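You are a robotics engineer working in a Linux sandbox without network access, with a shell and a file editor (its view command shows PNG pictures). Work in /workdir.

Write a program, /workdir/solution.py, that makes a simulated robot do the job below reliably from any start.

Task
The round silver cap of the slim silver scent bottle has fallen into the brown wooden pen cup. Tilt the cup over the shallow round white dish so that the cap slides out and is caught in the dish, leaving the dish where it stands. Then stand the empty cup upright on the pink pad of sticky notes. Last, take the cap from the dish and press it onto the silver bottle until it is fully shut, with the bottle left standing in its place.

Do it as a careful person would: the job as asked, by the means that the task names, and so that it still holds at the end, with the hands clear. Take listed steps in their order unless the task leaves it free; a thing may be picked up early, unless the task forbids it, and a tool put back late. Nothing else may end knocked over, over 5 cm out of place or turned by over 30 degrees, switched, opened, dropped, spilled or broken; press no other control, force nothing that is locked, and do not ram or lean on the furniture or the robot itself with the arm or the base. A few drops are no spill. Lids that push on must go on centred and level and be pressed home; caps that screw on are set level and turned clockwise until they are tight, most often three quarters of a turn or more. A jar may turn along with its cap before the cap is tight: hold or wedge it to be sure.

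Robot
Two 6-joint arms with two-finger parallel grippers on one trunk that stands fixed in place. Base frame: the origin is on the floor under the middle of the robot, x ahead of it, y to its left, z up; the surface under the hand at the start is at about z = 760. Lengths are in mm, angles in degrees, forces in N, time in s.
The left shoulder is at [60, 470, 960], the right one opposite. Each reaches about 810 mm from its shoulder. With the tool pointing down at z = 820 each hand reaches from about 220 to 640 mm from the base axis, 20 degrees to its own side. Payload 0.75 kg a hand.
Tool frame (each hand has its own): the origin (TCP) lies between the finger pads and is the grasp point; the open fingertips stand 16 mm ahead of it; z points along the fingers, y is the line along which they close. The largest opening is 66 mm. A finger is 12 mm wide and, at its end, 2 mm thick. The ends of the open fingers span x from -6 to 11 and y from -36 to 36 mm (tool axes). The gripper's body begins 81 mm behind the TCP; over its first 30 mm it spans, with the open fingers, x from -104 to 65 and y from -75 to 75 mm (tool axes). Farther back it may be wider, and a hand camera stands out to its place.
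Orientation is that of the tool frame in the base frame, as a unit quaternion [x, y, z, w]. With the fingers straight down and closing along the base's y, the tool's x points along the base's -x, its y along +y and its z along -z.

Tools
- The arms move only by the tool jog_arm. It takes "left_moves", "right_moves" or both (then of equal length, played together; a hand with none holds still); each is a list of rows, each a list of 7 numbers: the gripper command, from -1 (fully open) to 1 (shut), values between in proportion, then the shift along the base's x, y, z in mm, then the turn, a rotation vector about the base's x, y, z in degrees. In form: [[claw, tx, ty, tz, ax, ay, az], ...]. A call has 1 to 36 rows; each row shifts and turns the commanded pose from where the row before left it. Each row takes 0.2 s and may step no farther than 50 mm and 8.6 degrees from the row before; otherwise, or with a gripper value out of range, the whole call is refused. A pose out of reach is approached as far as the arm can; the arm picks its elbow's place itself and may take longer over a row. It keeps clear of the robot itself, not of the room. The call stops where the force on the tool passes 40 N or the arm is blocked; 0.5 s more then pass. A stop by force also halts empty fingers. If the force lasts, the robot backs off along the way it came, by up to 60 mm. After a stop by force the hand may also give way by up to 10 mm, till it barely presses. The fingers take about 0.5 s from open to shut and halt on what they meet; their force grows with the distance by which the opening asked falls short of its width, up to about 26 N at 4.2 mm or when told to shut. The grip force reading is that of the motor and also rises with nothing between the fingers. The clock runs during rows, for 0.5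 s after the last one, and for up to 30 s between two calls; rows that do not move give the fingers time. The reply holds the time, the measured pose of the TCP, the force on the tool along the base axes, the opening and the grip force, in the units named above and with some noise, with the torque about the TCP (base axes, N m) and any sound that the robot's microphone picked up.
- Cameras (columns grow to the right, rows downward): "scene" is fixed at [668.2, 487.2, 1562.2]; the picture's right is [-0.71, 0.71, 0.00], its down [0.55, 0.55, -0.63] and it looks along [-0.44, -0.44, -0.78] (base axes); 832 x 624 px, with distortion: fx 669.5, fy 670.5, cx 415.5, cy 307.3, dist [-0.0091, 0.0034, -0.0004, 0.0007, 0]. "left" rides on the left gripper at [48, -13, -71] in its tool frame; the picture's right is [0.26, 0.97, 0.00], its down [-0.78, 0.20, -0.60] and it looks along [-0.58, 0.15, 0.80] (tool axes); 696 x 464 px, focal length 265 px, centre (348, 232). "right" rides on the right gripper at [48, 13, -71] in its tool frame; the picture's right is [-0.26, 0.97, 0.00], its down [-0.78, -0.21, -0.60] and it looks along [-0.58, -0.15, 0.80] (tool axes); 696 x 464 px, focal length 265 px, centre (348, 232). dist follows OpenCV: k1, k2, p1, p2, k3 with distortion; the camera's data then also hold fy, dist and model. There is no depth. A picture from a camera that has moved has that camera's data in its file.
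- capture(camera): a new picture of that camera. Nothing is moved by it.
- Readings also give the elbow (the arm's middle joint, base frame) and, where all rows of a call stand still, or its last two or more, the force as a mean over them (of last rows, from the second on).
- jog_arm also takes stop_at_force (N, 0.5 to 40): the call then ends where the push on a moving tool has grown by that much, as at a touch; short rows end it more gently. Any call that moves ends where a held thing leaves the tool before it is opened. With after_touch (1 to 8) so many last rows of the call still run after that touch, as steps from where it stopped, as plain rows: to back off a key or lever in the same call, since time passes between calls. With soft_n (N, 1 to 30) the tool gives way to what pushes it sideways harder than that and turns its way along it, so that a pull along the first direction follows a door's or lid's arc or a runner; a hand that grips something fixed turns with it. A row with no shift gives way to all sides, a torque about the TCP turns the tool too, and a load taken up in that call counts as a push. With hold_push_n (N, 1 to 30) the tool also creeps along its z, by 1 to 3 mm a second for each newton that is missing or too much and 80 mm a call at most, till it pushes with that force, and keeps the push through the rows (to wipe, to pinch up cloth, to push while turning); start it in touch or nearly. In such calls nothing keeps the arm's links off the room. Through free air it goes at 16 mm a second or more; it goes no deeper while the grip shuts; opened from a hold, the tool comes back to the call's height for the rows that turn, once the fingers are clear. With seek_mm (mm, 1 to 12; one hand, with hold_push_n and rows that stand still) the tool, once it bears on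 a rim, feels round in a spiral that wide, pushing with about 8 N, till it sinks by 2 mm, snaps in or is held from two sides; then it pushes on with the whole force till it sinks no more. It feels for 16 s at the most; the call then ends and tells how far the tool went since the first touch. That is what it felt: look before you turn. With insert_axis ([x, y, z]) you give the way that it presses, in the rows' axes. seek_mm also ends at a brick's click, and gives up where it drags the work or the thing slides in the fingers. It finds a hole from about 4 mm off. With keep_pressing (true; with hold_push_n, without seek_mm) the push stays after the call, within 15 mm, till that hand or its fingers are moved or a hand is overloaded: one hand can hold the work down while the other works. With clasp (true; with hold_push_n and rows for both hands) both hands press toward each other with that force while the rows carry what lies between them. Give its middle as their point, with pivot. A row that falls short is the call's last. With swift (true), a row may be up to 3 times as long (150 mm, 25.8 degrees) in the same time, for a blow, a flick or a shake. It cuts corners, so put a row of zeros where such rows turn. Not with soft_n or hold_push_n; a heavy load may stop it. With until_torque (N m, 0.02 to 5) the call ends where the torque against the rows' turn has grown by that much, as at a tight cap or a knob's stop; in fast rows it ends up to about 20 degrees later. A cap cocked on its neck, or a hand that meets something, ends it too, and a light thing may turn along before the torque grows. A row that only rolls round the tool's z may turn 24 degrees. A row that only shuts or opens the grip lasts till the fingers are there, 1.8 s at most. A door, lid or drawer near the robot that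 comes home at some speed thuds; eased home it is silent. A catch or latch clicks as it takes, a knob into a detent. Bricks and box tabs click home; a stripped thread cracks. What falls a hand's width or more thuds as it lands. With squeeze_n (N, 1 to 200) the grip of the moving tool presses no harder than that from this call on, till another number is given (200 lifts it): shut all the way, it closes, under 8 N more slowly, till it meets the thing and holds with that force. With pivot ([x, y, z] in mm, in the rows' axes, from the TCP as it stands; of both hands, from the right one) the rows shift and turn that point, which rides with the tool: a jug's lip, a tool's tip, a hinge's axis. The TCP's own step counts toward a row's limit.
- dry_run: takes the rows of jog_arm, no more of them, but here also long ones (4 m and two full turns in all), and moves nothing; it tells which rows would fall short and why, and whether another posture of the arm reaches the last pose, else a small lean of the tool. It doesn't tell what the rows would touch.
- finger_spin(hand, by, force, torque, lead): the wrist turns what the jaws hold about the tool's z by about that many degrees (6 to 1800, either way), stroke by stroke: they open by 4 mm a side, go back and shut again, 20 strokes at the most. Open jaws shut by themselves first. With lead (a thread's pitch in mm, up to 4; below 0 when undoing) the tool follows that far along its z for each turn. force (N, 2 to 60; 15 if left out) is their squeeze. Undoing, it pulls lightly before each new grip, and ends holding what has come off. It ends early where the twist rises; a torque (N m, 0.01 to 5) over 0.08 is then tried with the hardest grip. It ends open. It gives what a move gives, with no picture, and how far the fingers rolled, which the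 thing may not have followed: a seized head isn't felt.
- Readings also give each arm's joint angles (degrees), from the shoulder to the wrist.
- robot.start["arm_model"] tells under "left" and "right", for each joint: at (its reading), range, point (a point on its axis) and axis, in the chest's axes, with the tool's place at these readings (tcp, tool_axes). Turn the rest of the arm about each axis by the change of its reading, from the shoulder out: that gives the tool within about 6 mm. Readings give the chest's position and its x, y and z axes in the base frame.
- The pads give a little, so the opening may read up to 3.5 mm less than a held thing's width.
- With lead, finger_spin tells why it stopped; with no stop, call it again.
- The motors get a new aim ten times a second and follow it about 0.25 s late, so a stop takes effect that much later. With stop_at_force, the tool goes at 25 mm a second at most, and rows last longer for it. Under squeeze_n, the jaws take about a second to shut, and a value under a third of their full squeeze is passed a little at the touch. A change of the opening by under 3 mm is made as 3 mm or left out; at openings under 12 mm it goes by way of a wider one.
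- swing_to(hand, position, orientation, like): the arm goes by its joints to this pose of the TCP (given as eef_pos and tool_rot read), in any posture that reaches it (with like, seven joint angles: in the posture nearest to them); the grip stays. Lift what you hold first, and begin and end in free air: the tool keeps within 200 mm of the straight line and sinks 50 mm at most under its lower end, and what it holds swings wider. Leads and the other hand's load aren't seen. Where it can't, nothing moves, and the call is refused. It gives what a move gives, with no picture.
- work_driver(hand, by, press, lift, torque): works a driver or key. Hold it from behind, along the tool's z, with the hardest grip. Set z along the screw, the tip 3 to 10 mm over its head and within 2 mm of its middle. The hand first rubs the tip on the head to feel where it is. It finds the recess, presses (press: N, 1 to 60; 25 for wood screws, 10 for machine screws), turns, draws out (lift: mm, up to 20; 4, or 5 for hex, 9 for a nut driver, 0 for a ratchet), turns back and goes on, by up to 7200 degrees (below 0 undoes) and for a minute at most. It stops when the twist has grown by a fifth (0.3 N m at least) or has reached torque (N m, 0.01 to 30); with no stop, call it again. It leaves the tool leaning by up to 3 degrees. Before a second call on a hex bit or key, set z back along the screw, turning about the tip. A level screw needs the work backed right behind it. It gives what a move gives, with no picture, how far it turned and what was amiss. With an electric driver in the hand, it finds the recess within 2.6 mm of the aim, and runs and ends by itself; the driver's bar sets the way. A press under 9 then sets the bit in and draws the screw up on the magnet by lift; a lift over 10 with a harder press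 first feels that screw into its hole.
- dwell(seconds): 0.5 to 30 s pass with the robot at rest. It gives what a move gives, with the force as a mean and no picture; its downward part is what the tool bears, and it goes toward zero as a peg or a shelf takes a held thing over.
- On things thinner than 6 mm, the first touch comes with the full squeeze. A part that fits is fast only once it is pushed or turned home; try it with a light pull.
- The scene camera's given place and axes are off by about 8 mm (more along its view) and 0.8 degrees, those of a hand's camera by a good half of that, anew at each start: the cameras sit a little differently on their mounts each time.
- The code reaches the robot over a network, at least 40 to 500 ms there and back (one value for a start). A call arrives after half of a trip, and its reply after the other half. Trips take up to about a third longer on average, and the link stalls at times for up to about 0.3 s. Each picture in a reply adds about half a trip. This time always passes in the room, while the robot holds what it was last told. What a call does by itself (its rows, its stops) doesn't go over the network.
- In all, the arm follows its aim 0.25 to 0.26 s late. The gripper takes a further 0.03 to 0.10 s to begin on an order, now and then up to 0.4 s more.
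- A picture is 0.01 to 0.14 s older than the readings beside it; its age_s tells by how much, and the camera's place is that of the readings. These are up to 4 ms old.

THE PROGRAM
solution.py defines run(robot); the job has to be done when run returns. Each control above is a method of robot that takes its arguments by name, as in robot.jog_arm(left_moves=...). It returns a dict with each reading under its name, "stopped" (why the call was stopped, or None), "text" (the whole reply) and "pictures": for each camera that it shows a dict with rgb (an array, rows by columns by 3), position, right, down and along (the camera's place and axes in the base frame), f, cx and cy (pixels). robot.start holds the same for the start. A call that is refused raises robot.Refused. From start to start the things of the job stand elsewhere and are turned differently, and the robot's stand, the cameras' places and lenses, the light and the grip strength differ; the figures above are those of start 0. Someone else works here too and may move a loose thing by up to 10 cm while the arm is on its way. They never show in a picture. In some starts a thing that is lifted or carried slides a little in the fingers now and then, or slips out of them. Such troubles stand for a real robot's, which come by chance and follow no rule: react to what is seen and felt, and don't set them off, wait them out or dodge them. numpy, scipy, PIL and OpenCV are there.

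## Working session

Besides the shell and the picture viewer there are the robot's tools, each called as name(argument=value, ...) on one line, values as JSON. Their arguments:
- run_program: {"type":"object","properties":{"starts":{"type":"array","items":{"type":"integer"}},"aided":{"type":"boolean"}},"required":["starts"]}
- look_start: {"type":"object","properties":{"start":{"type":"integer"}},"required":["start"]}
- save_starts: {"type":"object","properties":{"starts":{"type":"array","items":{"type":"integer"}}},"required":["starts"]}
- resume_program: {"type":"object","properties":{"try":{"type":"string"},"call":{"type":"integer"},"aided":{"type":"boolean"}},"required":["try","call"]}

Start 0 reads:
time: 0.0
left_eef_pos: [301.9, 290.4, 1152.0]
left_tool_rot: [0.0, 1.0, 0.003, -0.004]
left_force: [-0.7, 0.6, 0.3]
left_torque: [0.01, 0.03, -0.01]
left_gripper_width: 66.1
left_grip_force: 0.0
left_joint angles: [36.6, -8.2, 0.0, 81.5, -0.1, 107.4, 36.5]
left_elbow: [73.0, 460.1, 1264.9]
right_eef_pos: [353.4, -22.1, 1026.9]
right_tool_rot: [-0.001, 1.0, -0.007, -0.004]
right_force: [-1.7, -2.4, -1.4]
right_torque: [0.04, -0.02, 0.01]
right_gripper_width: 66.1
right_grip_force: 0.0
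right_joint angles: [56.8, 45.6, 0.0, 25.1, 0.0, 110.3, 56.6]
right_elbow: [200.0, -256.0, 1126.8]
chest position: [-0.1, -0.1, 960.0]
chest axes: [[1.0, -0.0002, 0.0], [0.0002, 1.0, 0.0], [0.0, 0.0, 1.0]]
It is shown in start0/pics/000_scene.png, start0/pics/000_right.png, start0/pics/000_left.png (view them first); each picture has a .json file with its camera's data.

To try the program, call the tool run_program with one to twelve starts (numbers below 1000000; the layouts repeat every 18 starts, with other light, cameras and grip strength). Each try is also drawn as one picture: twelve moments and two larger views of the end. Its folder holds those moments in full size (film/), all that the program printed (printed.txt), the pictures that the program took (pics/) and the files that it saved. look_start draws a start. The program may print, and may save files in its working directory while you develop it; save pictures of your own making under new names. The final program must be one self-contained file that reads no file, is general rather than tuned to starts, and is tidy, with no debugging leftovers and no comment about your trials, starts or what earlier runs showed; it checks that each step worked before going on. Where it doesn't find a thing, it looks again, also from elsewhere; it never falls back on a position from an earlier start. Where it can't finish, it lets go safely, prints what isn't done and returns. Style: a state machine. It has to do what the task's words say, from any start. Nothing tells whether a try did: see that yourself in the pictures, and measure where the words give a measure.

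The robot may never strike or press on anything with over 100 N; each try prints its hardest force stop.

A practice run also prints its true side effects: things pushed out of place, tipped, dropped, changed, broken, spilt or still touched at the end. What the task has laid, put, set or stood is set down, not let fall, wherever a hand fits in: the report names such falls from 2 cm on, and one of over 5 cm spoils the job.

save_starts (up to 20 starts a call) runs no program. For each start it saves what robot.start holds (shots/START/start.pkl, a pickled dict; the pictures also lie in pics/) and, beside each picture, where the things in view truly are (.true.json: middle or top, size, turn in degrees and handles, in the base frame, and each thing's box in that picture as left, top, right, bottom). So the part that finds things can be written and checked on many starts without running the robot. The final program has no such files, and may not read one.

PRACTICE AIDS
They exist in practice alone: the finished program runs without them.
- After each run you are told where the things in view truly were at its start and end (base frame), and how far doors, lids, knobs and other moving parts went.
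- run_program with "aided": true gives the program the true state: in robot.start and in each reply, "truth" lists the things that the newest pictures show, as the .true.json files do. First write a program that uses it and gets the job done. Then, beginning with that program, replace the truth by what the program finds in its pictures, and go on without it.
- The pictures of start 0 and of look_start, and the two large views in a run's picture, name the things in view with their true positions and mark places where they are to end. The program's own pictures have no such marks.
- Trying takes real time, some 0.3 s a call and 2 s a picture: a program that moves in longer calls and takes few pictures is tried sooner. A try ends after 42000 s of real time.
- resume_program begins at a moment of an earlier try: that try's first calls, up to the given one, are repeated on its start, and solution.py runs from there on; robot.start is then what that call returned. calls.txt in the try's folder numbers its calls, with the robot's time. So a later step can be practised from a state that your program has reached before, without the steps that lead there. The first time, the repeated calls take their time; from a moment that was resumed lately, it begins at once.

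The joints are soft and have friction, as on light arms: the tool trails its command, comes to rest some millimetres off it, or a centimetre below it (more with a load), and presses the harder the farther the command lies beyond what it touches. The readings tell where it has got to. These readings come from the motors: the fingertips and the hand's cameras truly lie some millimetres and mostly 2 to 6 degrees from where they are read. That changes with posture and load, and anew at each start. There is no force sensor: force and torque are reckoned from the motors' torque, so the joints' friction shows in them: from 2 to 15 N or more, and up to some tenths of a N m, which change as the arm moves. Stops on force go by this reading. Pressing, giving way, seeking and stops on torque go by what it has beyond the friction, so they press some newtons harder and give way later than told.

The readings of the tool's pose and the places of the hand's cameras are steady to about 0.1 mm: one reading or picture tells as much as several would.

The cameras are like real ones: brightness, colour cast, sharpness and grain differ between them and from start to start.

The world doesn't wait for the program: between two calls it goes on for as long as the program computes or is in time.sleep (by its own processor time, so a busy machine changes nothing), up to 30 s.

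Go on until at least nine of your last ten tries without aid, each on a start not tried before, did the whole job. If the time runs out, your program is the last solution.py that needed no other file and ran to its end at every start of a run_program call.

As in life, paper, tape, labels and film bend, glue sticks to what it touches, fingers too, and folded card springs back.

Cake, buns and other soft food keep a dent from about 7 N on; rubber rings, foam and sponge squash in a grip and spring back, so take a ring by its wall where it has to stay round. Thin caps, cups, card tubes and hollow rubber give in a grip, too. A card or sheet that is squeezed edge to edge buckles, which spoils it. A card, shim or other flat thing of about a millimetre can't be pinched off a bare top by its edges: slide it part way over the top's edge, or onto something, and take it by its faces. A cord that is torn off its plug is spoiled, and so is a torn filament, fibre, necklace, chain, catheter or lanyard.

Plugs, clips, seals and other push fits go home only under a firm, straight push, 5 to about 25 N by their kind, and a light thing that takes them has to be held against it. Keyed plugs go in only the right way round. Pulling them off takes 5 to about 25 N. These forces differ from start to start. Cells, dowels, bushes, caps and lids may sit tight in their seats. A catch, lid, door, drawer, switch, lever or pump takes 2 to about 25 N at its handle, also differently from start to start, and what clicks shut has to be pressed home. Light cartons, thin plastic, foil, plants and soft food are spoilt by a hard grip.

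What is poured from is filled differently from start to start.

```bash
cd /workdir; ls -laR . | head -50; cat start0/pics/*.json; nproc; free -g; python3 -c "import cv2, scipy, numpy; print(cv2.__version__, scipy.__version__, numpy.__version__)"; python3 --version
```

```text
.:
total 16
drwxr-xr-x  4 agent agent 4096 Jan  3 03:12 .
drwxr-xr-x 22 root  root  4096 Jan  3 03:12 ..
drwxr-xr-x  2 agent agent 4096 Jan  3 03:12 pics
drwxr-xr-x  3 agent agent 4096 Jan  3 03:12 start0

./pics:
total 8
drwxr-xr-x 2 agent agent 4096 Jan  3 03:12 .
drwxr-xr-x 4 agent agent 4096 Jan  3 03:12 ..

./start0:
total 12
drwxr-xr-x 3 agent agent 4096 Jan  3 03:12 .
drwxr-xr-x 4 agent agent 4096 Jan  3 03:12 ..
drwxr-xr-x 2 agent agent 4096 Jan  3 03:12 pics

./start0/pics:
total 1652
drwxr-xr-x 2 agent agent   4096 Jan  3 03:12 .
drwxr-xr-x 3 agent agent   4096 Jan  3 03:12 ..
-rw-r--r-- 1 agent agent    196 Jan  1  1970 000_left.json
-rw-r--r-- 1 agent agent 420574 Jan  1  1970 000_left.png
-rw-r--r-- 1 agent agent    195 Jan  1  1970 000_right.json
-rw-r--r-- 1 agent agent 477308 Jan  1  1970 000_right.png
-rw-r--r-- 1 agent agent    274 Jan  1  1970 000_scene.json
-rw-r--r-- 1 agent agent 769581 Jan  1  1970 000_scene.png
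{"position": [254.0, 277.0, 1223.3], "right": [-0.2557, 0.9668, 0.0099], "down": [0.7809, 0.2005, 0.5916], "along": [0.5699, 0.1589, -0.8062], "f": 265.1, "cx": 348.0, "cy": 232.0, "age_s": 0.121}{"position": [306.3, -10.2, 1099.1], "right": [0.254, 0.967, -0.0162], "down": [0.7824, -0.1955, 0.5914], "along": [0.5688, -0.163, -0.8062], "f": 265.1, "cx": 348.0, "cy": 232.0, "age_s": 0.116}{"position": [668.2, 487.2, 1562.2], "right": [-0.7072, 0.707, 0.0], "down": [0.5506, 0.5508, -0.6272], "along": [-0.4435, -0.4436, -0.7788], "f": 669.5, "cx": 415.5, "cy": 307.3, "fy": 670.5, "dist": [-0.0091, 0.0034, -0.0004, 0.0007, 0], "model": "radial", "age_s": 0.102}2
               total        used        free      shared  buff/cache   available
Mem:               3           0           3           0           0           3
Swap:              0           0           0
4.12.0 1.16.1 2.3.5
Python 3.13.15
```

View /workdir/start0/pics/000_scene.png

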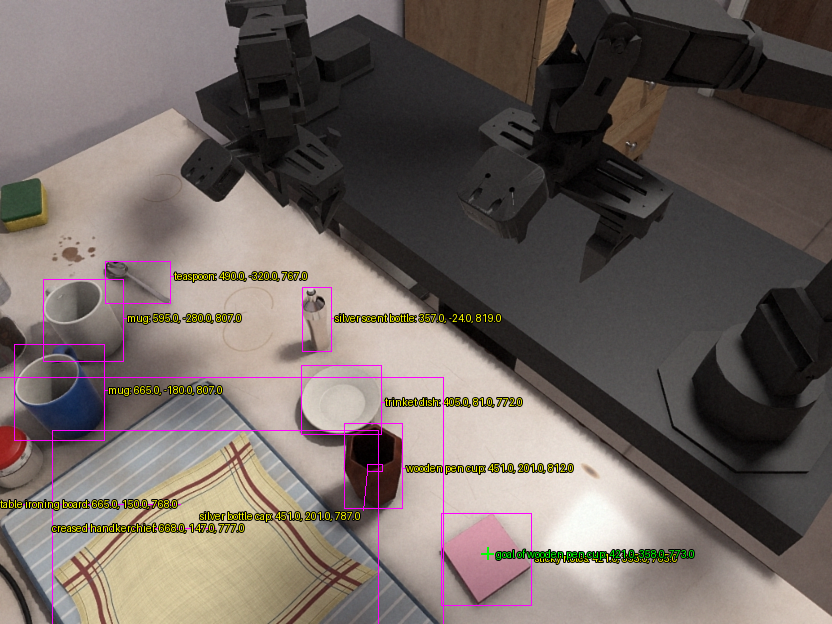

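View /workdir/start0/pics/000_right.png

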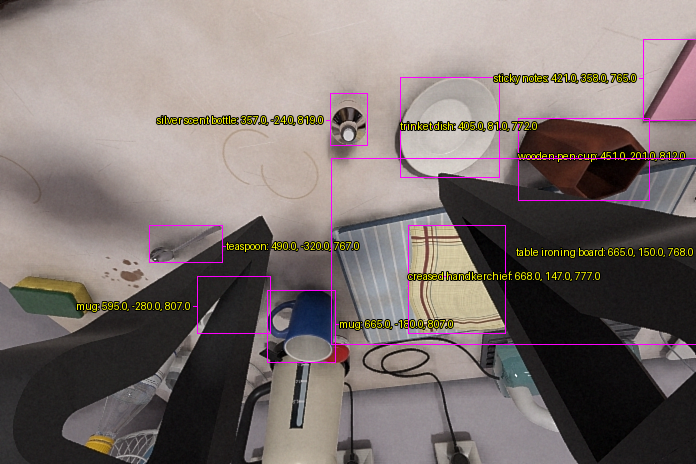

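View /workdir/start0/pics/000_left.png

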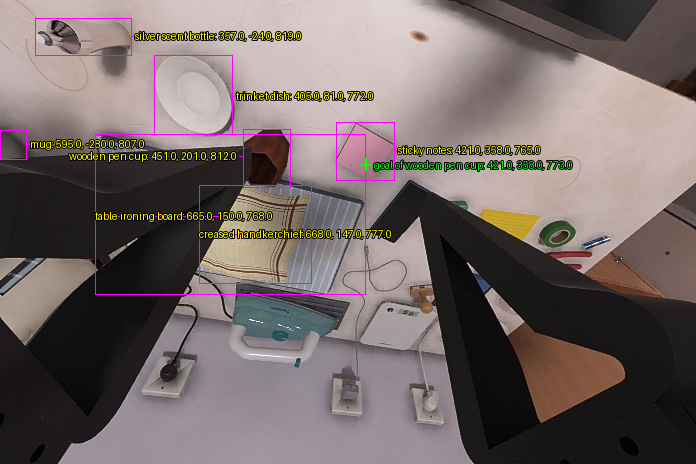

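save_starts(starts=[0,1,2,3,4,5,6,7,8,9,10,11,12,13,14,15,16,17,18,19])

```text
shots/0: start.pkl, pics/000_scene.true.json, pics/000_right.true.json, pics/000_left.true.json
shots/1: start.pkl, pics/000_scene.true.json, pics/000_right.true.json, pics/000_left.true.json
shots/2: start.pkl, pics/000_scene.true.json, pics/000_right.true.json, pics/000_left.true.json
shots/3: start.pkl, pics/000_scene.true.json, pics/000_right.true.json, pics/000_left.true.json
shots/4: start.pkl, pics/000_scene.true.json, pics/000_right.true.json, pics/000_left.true.json
shots/5: start.pkl, pics/000_scene.true.json, pics/000_right.true.json, pics/000_left.true.json
shots/6: start.pkl, pics/000_scene.true.json, pics/000_right.true.json, pics/000_left.true.json
shots/7: start.pkl, pics/000_scene.true.json, pics/000_right.true.json, pics/000_left.true.json
shots/8: start.pkl, pics/000_scene.true.json, pics/000_right.true.json, pics/000_left.true.json
shots/9: start.pkl, pics/000_scene.true.json, pics/000_right.true.json, pics/000_left.true.json
shots/10: start.pkl, pics/000_scene.true.json, pics/000_right.true.json, pics/000_left.true.json
shots/11: start.pkl, pics/000_scene.true.json, pics/000_right.true.json, pics/000_left.true.json
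shots/12: start.pkl, pics/000_scene.true.json, pics/000_right.true.json, pics/000_left.true.json
shots/13: start.pkl, pics/000_scene.true.json, pics/000_right.true.json, pics/000_left.true.json
shots/14: start.pkl, pics/000_scene.true.json, pics/000_right.true.json, pics/000_left.true.json
shots/15: start.pkl, pics/000_scene.true.json, pics/000_right.true.json, pics/000_left.true.json
shots/16: start.pkl, pics/000_scene.true.json, pics/000_right.true.json, pics/000_left.true.json
shots/17: start.pkl, pics/000_scene.true.json, pics/000_right.true.json, pics/000_left.true.json
shots/18: start.pkl, pics/000_scene.true.json, pics/000_right.true.json, pics/000_left.true.json
shots/19: start.pkl, pics/000_scene.true.json, pics/000_right.true.json, pics/000_left.true.json
```

```bash
cd /workdir; ls -R shots/0; cat shots/0/pics/000_scene.true.json; echo; python3 -c "
import pickle
d=pickle.load(open('shots/0/start.pkl','rb'))
for k,v in d.items():
    if k=='pictures':
        for c,p in v.items(): print(c,{a:(b if a!='rgb' else b.shape) for a,b in p.items()})
    else: print(k,':',v)
"
```

```text
shots/0:
pics
start.pkl

shots/0/pics:
000_left.json
000_left.png
000_left.true.json
000_right.json
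000_right.png
000_right.true.json
000_scene.json
000_scene.png
000_scene.true.json
{"time_s": 0.0, "things": [{"name": "wooden pen cup", "centre": [451.0, 201.0, 812.0], "size": [77.0, 67.0, 105.0], "yaw": -167.0, "tilt": 0, "foot_top_z": [760.0, 865.0], "box": [344, 423, 402, 508]}, {"name": "trinket dish", "centre": [405.0, 81.0, 772.0], "size": [110.0, 110.0, 24.0], "yaw": 174.0, "tilt": 0, "foot_top_z": [760.0, 784.0], "box": [301, 365, 381, 434]}, {"name": "sticky notes", "centre": [421.0, 358.0, 765.0], "size": [76.0, 76.0, 10.0], "yaw": 78.0, "tilt": 0, "foot_top_z": [760.0, 770.0], "box": [441, 513, 531, 605]}, {"name": "silver scent bottle", "centre": [357.0, -24.0, 819.0], "size": [35.0, 35.0, 118.0], "yaw": -131.0, "tilt": 0, "foot_top_z": [760.0, 878.0], "box": [302, 287, 331, 351]}, {"name": "silver bottle cap", "centre": [451.0, 201.0, 787.0], "size": [25.0, 25.0, 38.0], "yaw": -167.0, "tilt": 0, "foot_top_z": [768.0, 806.0], "box": [367, 464, 382, 471]}, {"name": "mug", "centre": [595.0, -280.0, 807.0], "size": [116.0, 78.0, 95.0], "yaw": -80.0, "tilt": 0, "foot_top_z": [760.0, 855.0], "handles": [[604.0, -333.0, 815.0]], "box": [43, 279, 123, 361]}, {"name": "mug", "centre": [665.0, -180.0, 807.0], "size": [116.0, 78.0, 95.0], "yaw": -125.0, "tilt": 0, "foot_top_z": [760.0, 855.0], "handles": [[634.0, -224.0, 815.0]], "box": [14, 344, 104, 440]}, {"name": "creased handkerchief", "centre": [668.0, 147.0, 777.0], "corners": [[793.0, 20.0, 777.0], [791.0, 279.0, 781.0], [526.0, 285.0, 778.0], [528.0, 26.0, 780.0]], "top_z": 781.0, "own_corners": [[526.0, 285.0, 778.0], [528.0, 26.0, 780.0], [793.0, 20.0, 777.0], [791.0, 279.0, 781.0]], "lies_open": 1.0, "box": [52, 430, 378, 627]}, {"name": "teaspoon", "centre": [490.0, -320.0, 767.0], "size": [140.0, 29.0,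 14.0], "yaw": -78.0, "tilt": 0, "foot_top_z": [760.0, 774.0], "handles": [[486.0, -301.0, 767.0]], "box": [105, 261, 170, 303]}, {"name": "table ironing board", "centre": [665.0, 150.0, 768.0], "size": [480.0, 300.0, 16.0], "yaw": -90.0, "tilt": 0, "foot_top_z": [760.0, 776.0], "box": [-1, 377, 443, 627]}]}
stopped : None
text : time: 0.0
left_eef_pos: [301.9, 290.4, 1152.0]
left_tool_rot: [0.0, 1.0, 0.003, -0.004]
left_force: [-0.7, 0.6, 0.3]
left_torque: [0.01, 0.03, -0.01]
left_gripper_width: 66.1
left_grip_force: 0.0
left_joint angles: [36.6, -8.2, 0.0, 81.5, -0.1, 107.4, 36.5]
left_elbow: [73.0, 460.1, 1264.9]
right_eef_pos: [353.4, -22.1, 1026.9]
right_tool_rot: [-0.001, 1.0, -0.007, -0.004]
right_force: [-1.7, -2.4, -1.4]
right_torque: [0.04, -0.02, 0.01]
right_gripper_width: 66.1
right_grip_force: 0.0
right_joint angles: [56.8, 45.6, 0.0, 25.1, 0.0, 110.3, 56.6]
right_elbow: [200.0, -256.0, 1126.8]
chest position: [-0.1, -0.1, 960.0]
chest axes: [[1.0, -0.0002, 0.0], [0.0002, 1.0, 0.0], [0.0, 0.0, 1.0]]
time : 0.0
left_eef_pos : [301.9, 290.4, 1152.0]
left_tool_rot : [0.0, 1.0, 0.003, -0.004]
left_force : [-0.7, 0.6, 0.3]
left_torque : [0.01, 0.03, -0.01]
left_gripper_width : 66.1
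left_grip_force : 0.0
left_joint angles : [36.6, -8.2, 0.0, 81.5, -0.1, 107.4, 36.5]
left_elbow : [73.0, 460.1, 1264.9]
right_eef_pos : [353.4, -22.1, 1026.9]
right_tool_rot : [-0.001, 1.0, -0.007, -0.004]
right_force : [-1.7, -2.4, -1.4]
right_torque : [0.04, -0.02, 0.01]
right_gripper_width : 66.1
right_grip_force : 0.0
right_joint angles : [56.8, 45.6, 0.0, 25.1, 0.0, 110.3, 56.6]
right_elbow : [200.0, -256.0, 1126.8]
chest position : [-0.1, -0.1, 960.0]
chest axes : [[1.0, -0.0002, 0.0], [0.0002, 1.0, 0.0], [0.0, 0.0, 1.0]]
scene {'position': array([ 668.2,  487.2, 1562.2]), 'right': array([-0.7072,  0.707 ,  0.    ]), 'down': array([ 0.5506,  0.5508, -0.6272]), 'along': array([-0.4435, -0.4436, -0.7788]), 'f': 669.5, 'cx': 415.5, 'cy': 307.3, 'fy': 670.5, 'dist': array([-0.0091,  0.0034, -0.0004,  0.0007,  0.    ]), 'model': 'radial', 'age_s': 0.102, 'rgb': (624, 832, 3)}
right {'position': array([ 306.3,  -10.2, 1099.1]), 'right': array([ 0.254 ,  0.967 , -0.0162]), 'down': array([ 0.7824, -0.1955,  0.5914]), 'along': array([ 0.5688, -0.163 , -0.8062]), 'f': 265.1, 'cx': 348.0, 'cy': 232.0, 'age_s': 0.116, 'rgb': (464, 696, 3)}
left {'position': array([ 254. ,  277. , 1223.3]), 'right': array([-0.2557,  0.9668,  0.0099]), 'down': array([0.7809, 0.2005, 0.5916]), 'along': array([ 0.5699,  0.1589, -0.8062]), 'f': 265.1, 'cx': 348.0, 'cy': 232.0, 'age_s': 0.121, 'rgb': (464, 696, 3)}
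arm_model : {'left': {'at': [36.6, -8.22, 0.0, 81.49, -0.06, 107.35, 36.53], 'range': [[-175.0, 175.0], [-104.0, 70.0], [0.0, 0.0], [2.0, 178.0], [-175.0, 175.0], [-105.0, 126.0], [-175.0, 175.0]], 'point': [[60.0, 470.0, -48.0], [60.0, 470.0, 0.0], [60.0, 470.0, 0.0], [72.9, 460.4, 305.4], [226.7, 346.2, 363.0], [303.6, 289.1, 391.8], [302.7, 289.9, 287.0]], 'axis': [[0.0, 0.0, -1.0], [0.5962, 0.8028, 0.0], [0.0, 0.0, 0.0], [0.5962, 0.8028, 0.0], [-0.7688, 0.571, -0.2878], [0.596, 0.803, 0.0009], [0.0082, -0.0072, 0.9999]], 'slides': [False, False, False, False, False, False, False], 'tcp': [302.0, 290.6, 192.1], 'tool_axes': [[-1.0, 0.0002, 0.0074], [0.0002, 1.0, 0.0072], [-0.0074, 0.0072, -0.9999]]}, 'right': {'at': [56.76, 45.6, 0.0, 25.08, 0.03, 110.34, 56.61], 'range': [[-175.0, 175.0], [-104.0, 70.0], [0.0, 0.0], [2.0, 178.0], [-175.0, 175.0], [-105.0, 126.0], [-175.0, 175.0]], 'point': [[60.0, -470.0, -48.1], [60.0, -470.0, 0.0], [60.0, -470.0, 0.0], [200.3, -255.9, 167.4], [303.8, -98.0, 233.5], [355.5, -19.1, 266.6], [354.5, -20.6, 161.9]], 'axis': [[0.0, 0.0, 1.0], [-0.8364, 0.5482, 0.0], [0.0, 0.0, 0.0], [-0.8364, 0.5482, 0.0], [0.5173, 0.7893, 0.3309], [-0.8365, 0.548, 0.0005], [-0.0102, -0.0145, -0.9998]], 'slides': [False, False, False, False, False, False, False], 'tcp': [353.6, -22.0, 66.9], 'tool_axes': [[-1.0, -0.002, 0.0094], [-0.0022, 0.9999, -0.0145], [-0.0094, -0.0145, -0.9999]]}}
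```

```bash
cd /workdir; python3 -c "
import pickle,json
for s in range(20):
    d=pickle.load(open(f'shots/{s}/start.pkl','rb'))
    t=json.load(open(f'shots/{s}/pics/000_scene.true.json'))['things']
    print('---',s,d['left_eef_pos'],d['right_eef_pos'],d['chest position'],d['pictures']['scene']['position'],d['pictures']['scene']['along'],d['pictures']['scene']['f'],d['pictures']['scene']['rgb'].shape, d['pictures']['left']['f'])
    seen=set()
    for c in ['scene','left','right']:
      for x in json.load(open(f'shots/{s}/pics/000_{c}.true.json'))['things']:
        key=(x['name'],tuple(x['centre']))
        if key in seen: continue
        seen.add(key)
        print('   ',c[0],x['name'],x['centre'],x.get('size'),x.get('yaw'),x.get('tilt'),x.get('foot_top_z'))
"
```

```text
--- 0 [301.9, 290.4, 1152.0] [353.4, -22.1, 1026.9] [-0.1, -0.1, 960.0] [ 668.2  487.2 1562.2] [-0.4435 -0.4436 -0.7788] 669.5 (624, 832, 3) 265.1
    s wooden pen cup [451.0, 201.0, 812.0] [77.0, 67.0, 105.0] -167.0 0 [760.0, 865.0]
    s trinket dish [405.0, 81.0, 772.0] [110.0, 110.0, 24.0] 174.0 0 [760.0, 784.0]
    s sticky notes [421.0, 358.0, 765.0] [76.0, 76.0, 10.0] 78.0 0 [760.0, 770.0]
    s silver scent bottle [357.0, -24.0, 819.0] [35.0, 35.0, 118.0] -131.0 0 [760.0, 878.0]
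    s silver bottle cap [451.0, 201.0, 787.0] [25.0, 25.0, 38.0] -167.0 0 [768.0, 806.0]
    s mug [595.0, -280.0, 807.0] [116.0, 78.0, 95.0] -80.0 0 [760.0, 855.0]
    s mug [665.0, -180.0, 807.0] [116.0, 78.0, 95.0] -125.0 0 [760.0, 855.0]
    s creased handkerchief [668.0, 147.0, 777.0] None None None None
    s teaspoon [490.0, -320.0, 767.0] [140.0, 29.0, 14.0] -78.0 0 [760.0, 774.0]
    s table ironing board [665.0, 150.0, 768.0] [480.0, 300.0, 16.0] -90.0 0 [760.0, 776.0]
--- 1 [315.0, 483.8, 1055.4] [289.8, 8.8, 1028.1] [0.0, 0.0, 960.0] [ 603.6  648.3 1664.5] [-0.3337 -0.4288 -0.8395] 674.7 (624, 832, 3) 265.1
    s wooden pen cup [376.0, 305.0, 812.0] [77.0, 67.0, 105.0] 68.0 0 [760.0, 865.0]
    s trinket dish [344.0, 154.0, 772.0] [110.0, 110.0, 24.0] 90.0 0 [760.0, 784.0]
    s sticky notes [368.0, 562.0, 765.0] [76.0, 76.0, 10.0] 72.0 0 [760.0, 770.0]
    s silver scent bottle [363.0, -66.0, 819.0] [35.0, 35.0, 118.0] -52.0 0 [760.0, 878.0]
    s silver bottle cap [376.0, 305.0, 787.0] [25.0, 25.0, 38.0] 68.0 0 [768.0, 806.0]
    s mobile phone [525.0, 575.0, 765.0] [71.0, 9.0, 146.0] 76.0 90 [760.0, 769.0]
    s power bank [515.0, 675.0, 771.0] [62.0, 22.0, 100.0] 108.0 90 [760.0, 782.0]
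    s teaspoon [490.0, -220.0, 767.0] [140.0, 29.0, 14.0] -78.0 0 [760.0, 774.0]
    s mug [595.0, -180.0, 807.0] [116.0, 78.0, 95.0] -80.0 0 [760.0, 855.0]
    s grey lead plug [641.0, 538.0, 763.0] [10.0, 7.0, 26.0] 113.0 90 [760.0, 767.0]
    s mug [665.0, -80.0, 807.0] [116.0, 78.0, 95.0] -125.0 0 [760.0, 855.0]
--- 2 [310.3, 170.6, 1058.9] [284.3, -61.3, 1073.1] [-0.1, 0.1, 960.2] [ 813.6  582.5 1852.2] [-0.3677 -0.4314 -0.8238] 838.3 (624, 832, 3) 265.1
    s wooden pen cup [422.0, 152.0, 812.0] [77.0, 67.0, 105.0] -168.0 0 [760.0, 865.0]
    s trinket dish [495.0, 41.0, 772.0] [110.0, 110.0, 24.0] -1.0 0 [760.0, 784.0]
    s sticky notes [561.0, 240.0, 765.0] [76.0, 76.0, 10.0] 5.0 0 [760.0, 770.0]
    s silver scent bottle [429.0, -139.0, 819.0] [35.0, 35.0, 118.0] -4.0 0 [760.0, 878.0]
    s silver bottle cap [422.0, 152.0, 787.0] [25.0, 25.0, 38.0] -168.0 0 [768.0, 806.0]
--- 3 [263.9, 122.2, 1074.2] [275.1, -91.8, 1059.2] [-0.1, -0.1, 960.0] [ 779.   277.8 1579.3] [-0.4888 -0.2781 -0.8269] 838.3 (624, 832, 3) 265.1
    s wooden pen cup [423.0, 146.0, 812.0] [77.0, 67.0, 105.0] -28.0 0 [760.0, 865.0]
    s trinket dish [466.0, -8.0, 772.0] [110.0, 110.0, 24.0] 115.0 0 [760.0, 784.0]
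    s sticky notes [443.0, 295.0, 765.0] [76.0, 76.0, 10.0] -96.0 0 [760.0, 770.0]
    s silver scent bottle [471.0, -178.0, 819.0] [35.0, 35.0, 118.0] -50.0 0 [760.0, 878.0]
    s silver bottle cap [423.0, 146.0, 787.0] [25.0, 25.0, 38.0] -29.0 0 [768.0, 806.0]
--- 4 [271.8, 101.6, 1066.6] [271.1, -102.2, 1072.5] [-0.0, 0.1, 960.1] [ 430.8  440.3 1576.4] [-0.1566 -0.5403 -0.8268] 783.3 (624, 832, 3) 265.1
    s wooden pen cup [456.0, 66.0, 812.0] [77.0, 67.0, 105.0] 24.0 0 [760.0, 865.0]
    s trinket dish [384.0, -84.0, 772.0] [110.0, 110.0, 24.0] 162.0 0 [760.0, 784.0]
    s sticky notes [361.0, 178.0, 765.0] [76.0, 76.0, 10.0] 98.0 0 [760.0, 770.0]
    s silver scent bottle [524.0, -176.0, 819.0] [35.0, 35.0, 118.0] 146.0 0 [760.0, 878.0]
    s silver bottle cap [456.0, 66.0, 787.0] [25.0, 25.0, 38.0] 24.0 0 [768.0, 806.0]
--- 5 [278.6, 81.0, 1087.5] [309.7, -171.0, 1115.6] [-0.0, 0.1, 959.9] [ 849.6  442.7 1811.8] [-0.4393 -0.4153 -0.7966] 838.3 (624, 832, 3) 265.1
    s wooden pen cup [479.0, 24.0, 812.0] [77.0, 67.0, 105.0] -53.0 0 [760.0, 865.0]
    s trinket dish [406.0, -117.0, 772.0] [110.0, 110.0, 24.0] -71.0 0 [760.0, 784.0]
    s sticky notes [458.0, 144.0, 765.0] [76.0, 76.0, 10.0] -135.0 0 [760.0, 770.0]
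    s silver scent bottle [514.0, -184.0, 819.0] [35.0, 35.0, 118.0] -45.0 0 [760.0, 878.0]
--- 6 [290.3, 204.2, 1110.9] [352.5, -33.2, 1028.1] [0.1, -0.3, 960.1] [ 726.2  927.6 1754.2] [-0.3319 -0.6321 -0.7002] 838.3 (624, 832, 3) 265.1
    s wooden pen cup [398.0, 193.0, 812.0] [77.0, 67.0, 105.0] -29.0 0 [760.0, 865.0]
    s trinket dish [425.0, 26.0, 772.0] [110.0, 110.0, 24.0] 64.0 0 [760.0, 784.0]
    s sticky notes [454.0, 423.0, 765.0] [76.0, 76.0, 10.0] -52.0 0 [760.0, 770.0]
    s silver scent bottle [404.0, -135.0, 819.0] [35.0, 35.0, 118.0] -45.0 0 [760.0, 878.0]
    s silver bottle cap [398.0, 193.0, 787.0] [25.0, 25.0, 38.0] -29.0 0 [768.0, 806.0]
--- 7 [289.0, 362.5, 1140.0] [395.3, -469.4, 1035.9] [0.0, 0.1, 960.0] [ 488.5  882.9 1440.3] [-0.2221 -0.7317 -0.6444] 638.7 (624, 832, 3) 265.1
    s wooden pen cup [330.0, 295.0, 812.0] [77.0, 67.0, 105.0] 45.0 0 [760.0, 865.0]
    s trinket dish [375.0, 143.0, 772.0] [110.0, 110.0, 24.0] -117.0 0 [760.0, 784.0]
    s sticky notes [361.0, 501.0, 765.0] [76.0, 76.0, 10.0] 121.0 0 [760.0, 770.0]
    s silver scent bottle [456.0, -53.0, 819.0] [35.0, 35.0, 118.0] 171.0 0 [760.0, 878.0]
    s spray bottle trigger [664.0, -474.0, 985.0] None None None None
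    s sponge [540.0, -510.0, 776.0] None None None None
    s lid [670.0, -360.0, 970.0] [32.0, 32.0, 13.0] -90.0 0 [963.0, 976.0]
    s spray bottle [670.0, -510.0, 895.0] [111.0, 58.0, 270.0] -80.0 0 [760.0, 1030.0]
    s water bottle [670.0, -360.0, 866.0] [64.0, 64.0, 213.0] -90.0 0 [760.0, 973.0]
    s silver bottle cap [330.0, 295.0, 787.0] [25.0, 25.0, 38.0] 45.0 0 [768.0, 806.0]
    s teaspoon [490.0, -220.0, 767.0] [140.0, 29.0, 14.0] -78.0 0 [760.0, 774.0]
    s lid [705.0, -250.0, 913.0] [66.0, 65.0, 26.0] 35.0 0 [900.0, 926.0]
    s desk fan vanes [825.0, -431.0, 1025.0] None None None None
    s mug [595.0, -180.0, 807.0] [116.0, 78.0, 95.0] -80.0 0 [760.0, 855.0]
    s coffee jar [705.0, -250.0, 841.0] [80.0, 80.0, 163.0] 35.0 0 [760.0, 923.0]
--- 8 [376.4, 251.8, 1055.4] [353.9, -15.5, 1024.3] [-0.1, -0.0, 959.9] [ 772.3  474.3 1618.3] [-0.4667 -0.3917 -0.7929] 698.8 (624, 832, 3) 265.1
    s wooden pen cup [608.0, 241.0, 812.0] [77.0, 67.0, 105.0] 174.0 0 [760.0, 865.0]
    s trinket dish [498.0, 70.0, 772.0] [110.0, 110.0, 24.0] -82.0 0 [760.0, 784.0]
    s sticky notes [496.0, 363.0, 765.0] [76.0, 76.0, 10.0] -142.0 0 [760.0, 770.0]
    s silver scent bottle [436.0, -60.0, 819.0] [35.0, 35.0, 118.0] -161.0 0 [760.0, 878.0]
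    s silver bottle cap [608.0, 241.0, 787.0] [25.0, 25.0, 38.0] 174.0 0 [768.0, 806.0]
--- 9 [361.7, 211.1, 1030.1] [283.7, -59.4, 1059.8] [-0.1, 0.0, 960.0] [ 798.   213.9 1569. ] [-0.5894 -0.184  -0.7866] 743.2 (624, 832, 3) 265.1
    s wooden pen cup [355.0, 146.0, 812.0] [77.0, 67.0, 105.0] -105.0 0 [760.0, 865.0]
    s trinket dish [361.0, -25.0, 772.0] [110.0, 110.0, 24.0] -16.0 0 [760.0, 784.0]
    s sticky notes [424.0, 334.0, 765.0] [76.0, 76.0, 10.0] -124.0 0 [760.0, 770.0]
    s silver scent bottle [476.0, -137.0, 819.0] [35.0, 35.0, 118.0] -52.0 0 [760.0, 878.0]
    s silver bottle cap [355.0, 146.0, 787.0] [25.0, 25.0, 38.0] -105.0 0 [768.0, 806.0]
    s mobile phone [575.0, 425.0, 765.0] [71.0, 9.0, 146.0] 76.0 90 [760.0, 769.0]
    s power bank [565.0, 525.0, 771.0] [62.0, 22.0, 100.0] 108.0 90 [760.0, 782.0]
--- 10 [403.9, 407.3, 1100.3] [395.1, -469.2, 1035.8] [-0.1, 0.0, 960.0] [ 993.7 -350.3 1598.8] [-0.6882  0.3185 -0.6519] 675.0 (624, 832, 3) 265.1
    s wooden pen cup [403.0, 294.0, 812.0] [77.0, 67.0, 105.0] 67.0 0 [760.0, 865.0]
    s trinket dish [530.0, 246.0, 772.0] [110.0, 110.0, 24.0] 164.0 0 [760.0, 784.0]
    s sticky notes [445.0, 408.0, 765.0] [76.0, 76.0, 10.0] -156.0 0 [760.0, 770.0]
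    s silver scent bottle [510.0, 53.0, 819.0] [35.0, 35.0, 118.0] 51.0 0 [760.0, 878.0]
    s silver bottle cap [403.0, 294.0, 787.0] [25.0, 25.0, 38.0] 67.0 0 [768.0, 806.0]
    s sponge [640.0, -510.0, 776.0] None None None None
    s spray bottle trigger [764.0, -474.0, 985.0] None None None None
    s lid [770.0, -360.0, 970.0] [32.0, 32.0, 13.0] -90.0 0 [963.0, 976.0]
    s teaspoon [590.0, -220.0, 767.0] [140.0, 29.0, 14.0] -78.0 0 [760.0, 774.0]
    s spray bottle [770.0, -510.0, 895.0] [111.0, 58.0, 270.0] -80.0 0 [760.0, 1030.0]
    s water bottle [770.0, -360.0, 866.0] [64.0, 64.0, 213.0] -90.0 0 [760.0, 973.0]
    s mobile phone [625.0, 575.0, 765.0] [71.0, 9.0, 146.0] 76.0 90 [760.0, 769.0]
--- 11 [330.1, 127.9, 1029.1] [305.8, -179.5, 1115.8] [0.0, 0.1, 960.1] [ 546.4  437.4 1491.3] [-0.2869 -0.6297 -0.7219] 808.8 (624, 832, 3) 265.1
    s wooden pen cup [415.0, 67.0, 812.0] [77.0, 67.0, 105.0] 141.0 0 [760.0, 865.0]
    s trinket dish [431.0, -117.0, 772.0] [110.0, 110.0, 24.0] -87.0 0 [760.0, 784.0]
    s sticky notes [544.0, 11.0, 765.0] [76.0, 76.0, 10.0] -156.0 0 [760.0, 770.0]
    s silver scent bottle [429.0, -221.0, 819.0] [35.0, 35.0, 118.0] -70.0 0 [760.0, 878.0]
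    s silver bottle cap [415.0, 67.0, 787.0] [25.0, 25.0, 38.0] 141.0 0 [768.0, 806.0]
    s mobile phone [625.0, 275.0, 765.0] [71.0, 9.0, 146.0] 76.0 90 [760.0, 769.0]
--- 12 [311.5, 170.3, 1115.1] [337.4, -107.0, 1029.2] [-0.0, 0.1, 960.0] [ 908.8 -249.5 1393.7] [-0.7002  0.3817 -0.6034] 761.9 (624, 832, 3) 265.1
    s wooden pen cup [433.0, 176.0, 812.0] [77.0, 67.0, 105.0] 36.0 0 [760.0, 865.0]
    s trinket dish [447.0, 10.0, 772.0] [110.0, 110.0, 24.0] -36.0 0 [760.0, 784.0]
    s sticky notes [460.0, 312.0, 765.0] [76.0, 76.0, 10.0] -97.0 0 [760.0, 770.0]
    s silver scent bottle [464.0, -138.0, 819.0] [35.0, 35.0, 118.0] 40.0 0 [760.0, 878.0]
    s silver bottle cap [433.0, 176.0, 787.0] [25.0, 25.0, 38.0] 36.0 0 [768.0, 806.0]
    s mug [645.0, -330.0, 807.0] [116.0, 78.0, 95.0] -80.0 0 [760.0, 855.0]
    s teaspoon [540.0, -370.0, 767.0] [140.0, 29.0, 14.0] -78.0 0 [760.0, 774.0]
--- 13 [343.0, 387.2, 1101.2] [290.1, 8.6, 1028.2] [0.3, -0.0, 960.2] [ 810.9  415.2 1539.2] [-0.5779 -0.3241 -0.749 ] 763.7 (624, 832, 3) 265.1
    s wooden pen cup [418.0, 260.0, 812.0] [77.0, 67.0, 105.0] 153.0 0 [760.0, 865.0]
    s trinket dish [347.0, 86.0, 772.0] [110.0, 110.0, 24.0] 91.0 0 [760.0, 784.0]
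    s sticky notes [411.0, 409.0, 765.0] [76.0, 76.0, 10.0] 82.0 0 [760.0, 770.0]
    s silver scent bottle [457.0, -38.0, 819.0] [35.0, 35.0, 118.0] -30.0 0 [760.0, 878.0]
    s silver bottle cap [418.0, 260.0, 787.0] [25.0, 25.0, 38.0] 153.0 0 [768.0, 806.0]
    s mobile phone [525.0, 525.0, 765.0] [71.0, 9.0, 146.0] 76.0 90 [760.0, 769.0]
    s power bank [515.0, 625.0, 771.0] [62.0, 22.0, 100.0] 108.0 90 [760.0, 782.0]
    s mug [595.0, -230.0, 807.0] [116.0, 78.0, 95.0] -80.0 0 [760.0, 855.0]
--- 14 [410.4, 313.8, 1062.4] [347.9, -65.8, 1028.2] [0.1, 0.1, 960.1] [ 767.   388.  1550.7] [-0.5432 -0.3762 -0.7506] 745.4 (624, 832, 3) 265.1
    s wooden pen cup [487.0, 248.0, 812.0] [77.0, 67.0, 105.0] 91.0 0 [760.0, 865.0]
    s trinket dish [471.0, 95.0, 772.0] [110.0, 110.0, 24.0] 117.0 0 [760.0, 784.0]
    s sticky notes [380.0, 324.0, 765.0] [76.0, 76.0, 10.0] 115.0 0 [760.0, 770.0]
    s silver scent bottle [424.0, -116.0, 819.0] [35.0, 35.0, 118.0] -115.0 0 [760.0, 878.0]
    s silver bottle cap [487.0, 248.0, 787.0] [25.0, 25.0, 38.0] 91.0 0 [768.0, 806.0]
    s teaspoon [540.0, -270.0, 767.0] [140.0, 29.0, 14.0] -78.0 0 [760.0, 774.0]
    s mug [645.0, -230.0, 807.0] [116.0, 78.0, 95.0] -80.0 0 [760.0, 855.0]
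    s mobile phone [575.0, 525.0, 765.0] [71.0, 9.0, 146.0] 76.0 90 [760.0, 769.0]
    s creased handkerchief [718.0, 197.0, 777.0] None None None None
    s mug [715.0, -130.0, 807.0] [116.0, 78.0, 95.0] -125.0 0 [760.0, 855.0]
    s table ironing board [715.0, 200.0, 768.0] [480.0, 300.0, 16.0] -90.0 0 [760.0, 776.0]
    s grey lead plug [691.0, 488.0, 763.0] [10.0, 7.0, 26.0] 113.0 90 [760.0, 767.0]
--- 15 [356.5, 294.1, 1071.2] [347.2, -69.8, 1028.9] [0.0, 0.0, 960.0] [ 712.8 -364.8 1450.4] [-0.5194  0.5088 -0.6866] 737.1 (624, 832, 3) 265.1
    s wooden pen cup [443.0, 166.0, 812.0] [77.0, 67.0, 105.0] 102.0 0 [760.0, 865.0]
    s trinket dish [468.0, 6.0, 772.0] [110.0, 110.0, 24.0] -1.0 0 [760.0, 784.0]
    s sticky notes [396.0, 339.0, 765.0] [76.0, 76.0, 10.0] -74.0 0 [760.0, 770.0]
    s silver scent bottle [404.0, -95.0, 819.0] [35.0, 35.0, 118.0] 124.0 0 [760.0, 878.0]
    s mobile phone [575.0, 425.0, 765.0] [71.0, 9.0, 146.0] 76.0 90 [760.0, 769.0]
    s power bank [565.0, 525.0, 771.0] [62.0, 22.0, 100.0] 108.0 90 [760.0, 782.0]
    s mug [645.0, -330.0, 807.0] [116.0, 78.0, 95.0] -80.0 0 [760.0, 855.0]
--- 16 [420.6, 387.2, 1081.4] [349.8, -54.5, 1028.0] [0.0, -0.1, 960.0] [ 870.7 -249.4 1342.5] [-0.737   0.4186 -0.5308] 723.5 (624, 832, 3) 265.1
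    s wooden pen cup [341.0, 176.0, 812.0] [77.0, 67.0, 105.0] -26.0 0 [760.0, 865.0]
    s trinket dish [355.0, 47.0, 772.0] [110.0, 110.0, 24.0] -10.0 0 [760.0, 784.0]
    s sticky notes [302.0, 380.0, 765.0] [76.0, 76.0, 10.0] 169.0 0 [760.0, 770.0]
    s silver scent bottle [420.0, -135.0, 819.0] [35.0, 35.0, 118.0] 121.0 0 [760.0, 878.0]
    s mobile phone [525.0, 475.0, 765.0] [71.0, 9.0, 146.0] 76.0 90 [760.0, 769.0]
    s power bank [515.0, 575.0, 771.0] [62.0, 22.0, 100.0] 108.0 90 [760.0, 782.0]
    s grey lead plug [641.0, 438.0, 763.0] [10.0, 7.0, 26.0] 113.0 90 [760.0, 767.0]
    s mug [595.0, -280.0, 807.0] [116.0, 78.0, 95.0] -80.0 0 [760.0, 855.0]
    s mug [665.0, -180.0, 807.0] [116.0, 78.0, 95.0] -125.0 0 [760.0, 855.0]
--- 17 [262.6, 124.4, 1084.7] [270.4, -104.8, 1077.7] [-0.1, -0.0, 960.0] [ 343.1  538.6 1526.8] [-0.0471 -0.6234 -0.7805] 680.3 (624, 832, 3) 265.1
    s wooden pen cup [397.0, 133.0, 812.0] [77.0, 67.0, 105.0] -86.0 0 [760.0, 865.0]
    s trinket dish [472.0, -9.0, 772.0] [110.0, 110.0, 24.0] -108.0 0 [760.0, 784.0]
    s sticky notes [457.0, 238.0, 765.0] [76.0, 76.0, 10.0] -90.0 0 [760.0, 770.0]
    s silver scent bottle [420.0, -122.0, 819.0] [35.0, 35.0, 118.0] 130.0 0 [760.0, 878.0]
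--- 18 [331.7, 350.3, 1094.5] [289.4, -24.5, 1074.4] [0.1, 0.1, 960.0] [ 781.  -210.5 1465.4] [-0.5979  0.3935 -0.6984] 823.1 (624, 832, 3) 265.1
    s wooden pen cup [451.0, 201.0, 812.0] [77.0, 67.0, 105.0] -167.0 0 [760.0, 865.0]
    s trinket dish [405.0, 81.0, 772.0] [110.0, 110.0, 24.0] 174.0 0 [760.0, 784.0]
    s sticky notes [421.0, 358.0, 765.0] [76.0, 76.0, 10.0] 78.0 0 [760.0, 770.0]
    s silver scent bottle [357.0, -24.0, 819.0] [35.0, 35.0, 118.0] -131.0 0 [760.0, 878.0]
    s mobile phone [525.0, 475.0, 765.0] [71.0, 9.0, 146.0] 76.0 90 [760.0, 769.0]
    s power bank [515.0, 575.0, 771.0] [62.0, 22.0, 100.0] 108.0 90 [760.0, 782.0]
--- 19 [277.2, 413.6, 1135.0] [395.5, -471.0, 1036.4] [0.1, -0.0, 960.1] [ 530.1  622.7 1777.4] [-0.2271 -0.4484 -0.8645] 547.3 (624, 832, 3) 265.1
    s wooden pen cup [376.0, 305.0, 812.0] [77.0, 67.0, 105.0] 68.0 0 [760.0, 865.0]
    s trinket dish [344.0, 154.0, 772.0] [110.0, 110.0, 24.0] 90.0 0 [760.0, 784.0]
    s sticky notes [368.0, 562.0, 765.0] [76.0, 76.0, 10.0] 72.0 0 [760.0, 770.0]
    s silver scent bottle [363.0, -66.0, 819.0] [35.0, 35.0, 118.0] -52.0 0 [760.0, 878.0]
    s spray bottle trigger [664.0, -474.0, 985.0] None None None None
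    s sponge [540.0, -510.0, 776.0] None None None None
    s lid [670.0, -360.0, 970.0] [32.0, 32.0, 13.0] -90.0 0 [963.0, 976.0]
    s spray bottle [670.0, -510.0, 895.0] [111.0, 58.0, 270.0] -80.0 0 [760.0, 1030.0]
    s water bottle [670.0, -360.0, 866.0] [64.0, 64.0, 213.0] -90.0 0 [760.0, 973.0]
    s teaspoon [490.0, -220.0, 767.0] [140.0, 29.0, 14.0] -78.0 0 [760.0, 774.0]
    s silver bottle cap [376.0, 305.0, 787.0] [25.0, 25.0, 38.0] 68.0 0 [768.0, 806.0]
    s lid [705.0, -250.0, 913.0] [66.0, 65.0, 26.0] 35.0 0 [900.0, 926.0]
    s mug [595.0, -180.0, 807.0] [116.0, 78.0, 95.0] -80.0 0 [760.0, 855.0]
    s desk fan vanes [825.0, -431.0, 1025.0] None None None None
    s coffee jar [705.0, -250.0, 841.0] [80.0, 80.0, 163.0] 35.0 0 [760.0, 923.0]
```

```bash
cd /workdir; mkdir -p tmp; python3 -c "
import cv2,numpy as np
for k in range(0,20,6):
    ims=[cv2.imread(f'shots/{s}/pics/000_scene.png') for s in range(k,min(k+6,20))]
    ims=[cv2.resize(i,(666,500),interpolation=cv2.INTER_AREA) for i in ims]
    while len(ims)<6: ims.append(np.zeros_like(ims[0]))
    cv2.imwrite(f'tmp/m{k}.png',np.vstack([np.hstack(ims[:3]),np.hstack(ims[3:])]))
"
```

```text
(no output)
```

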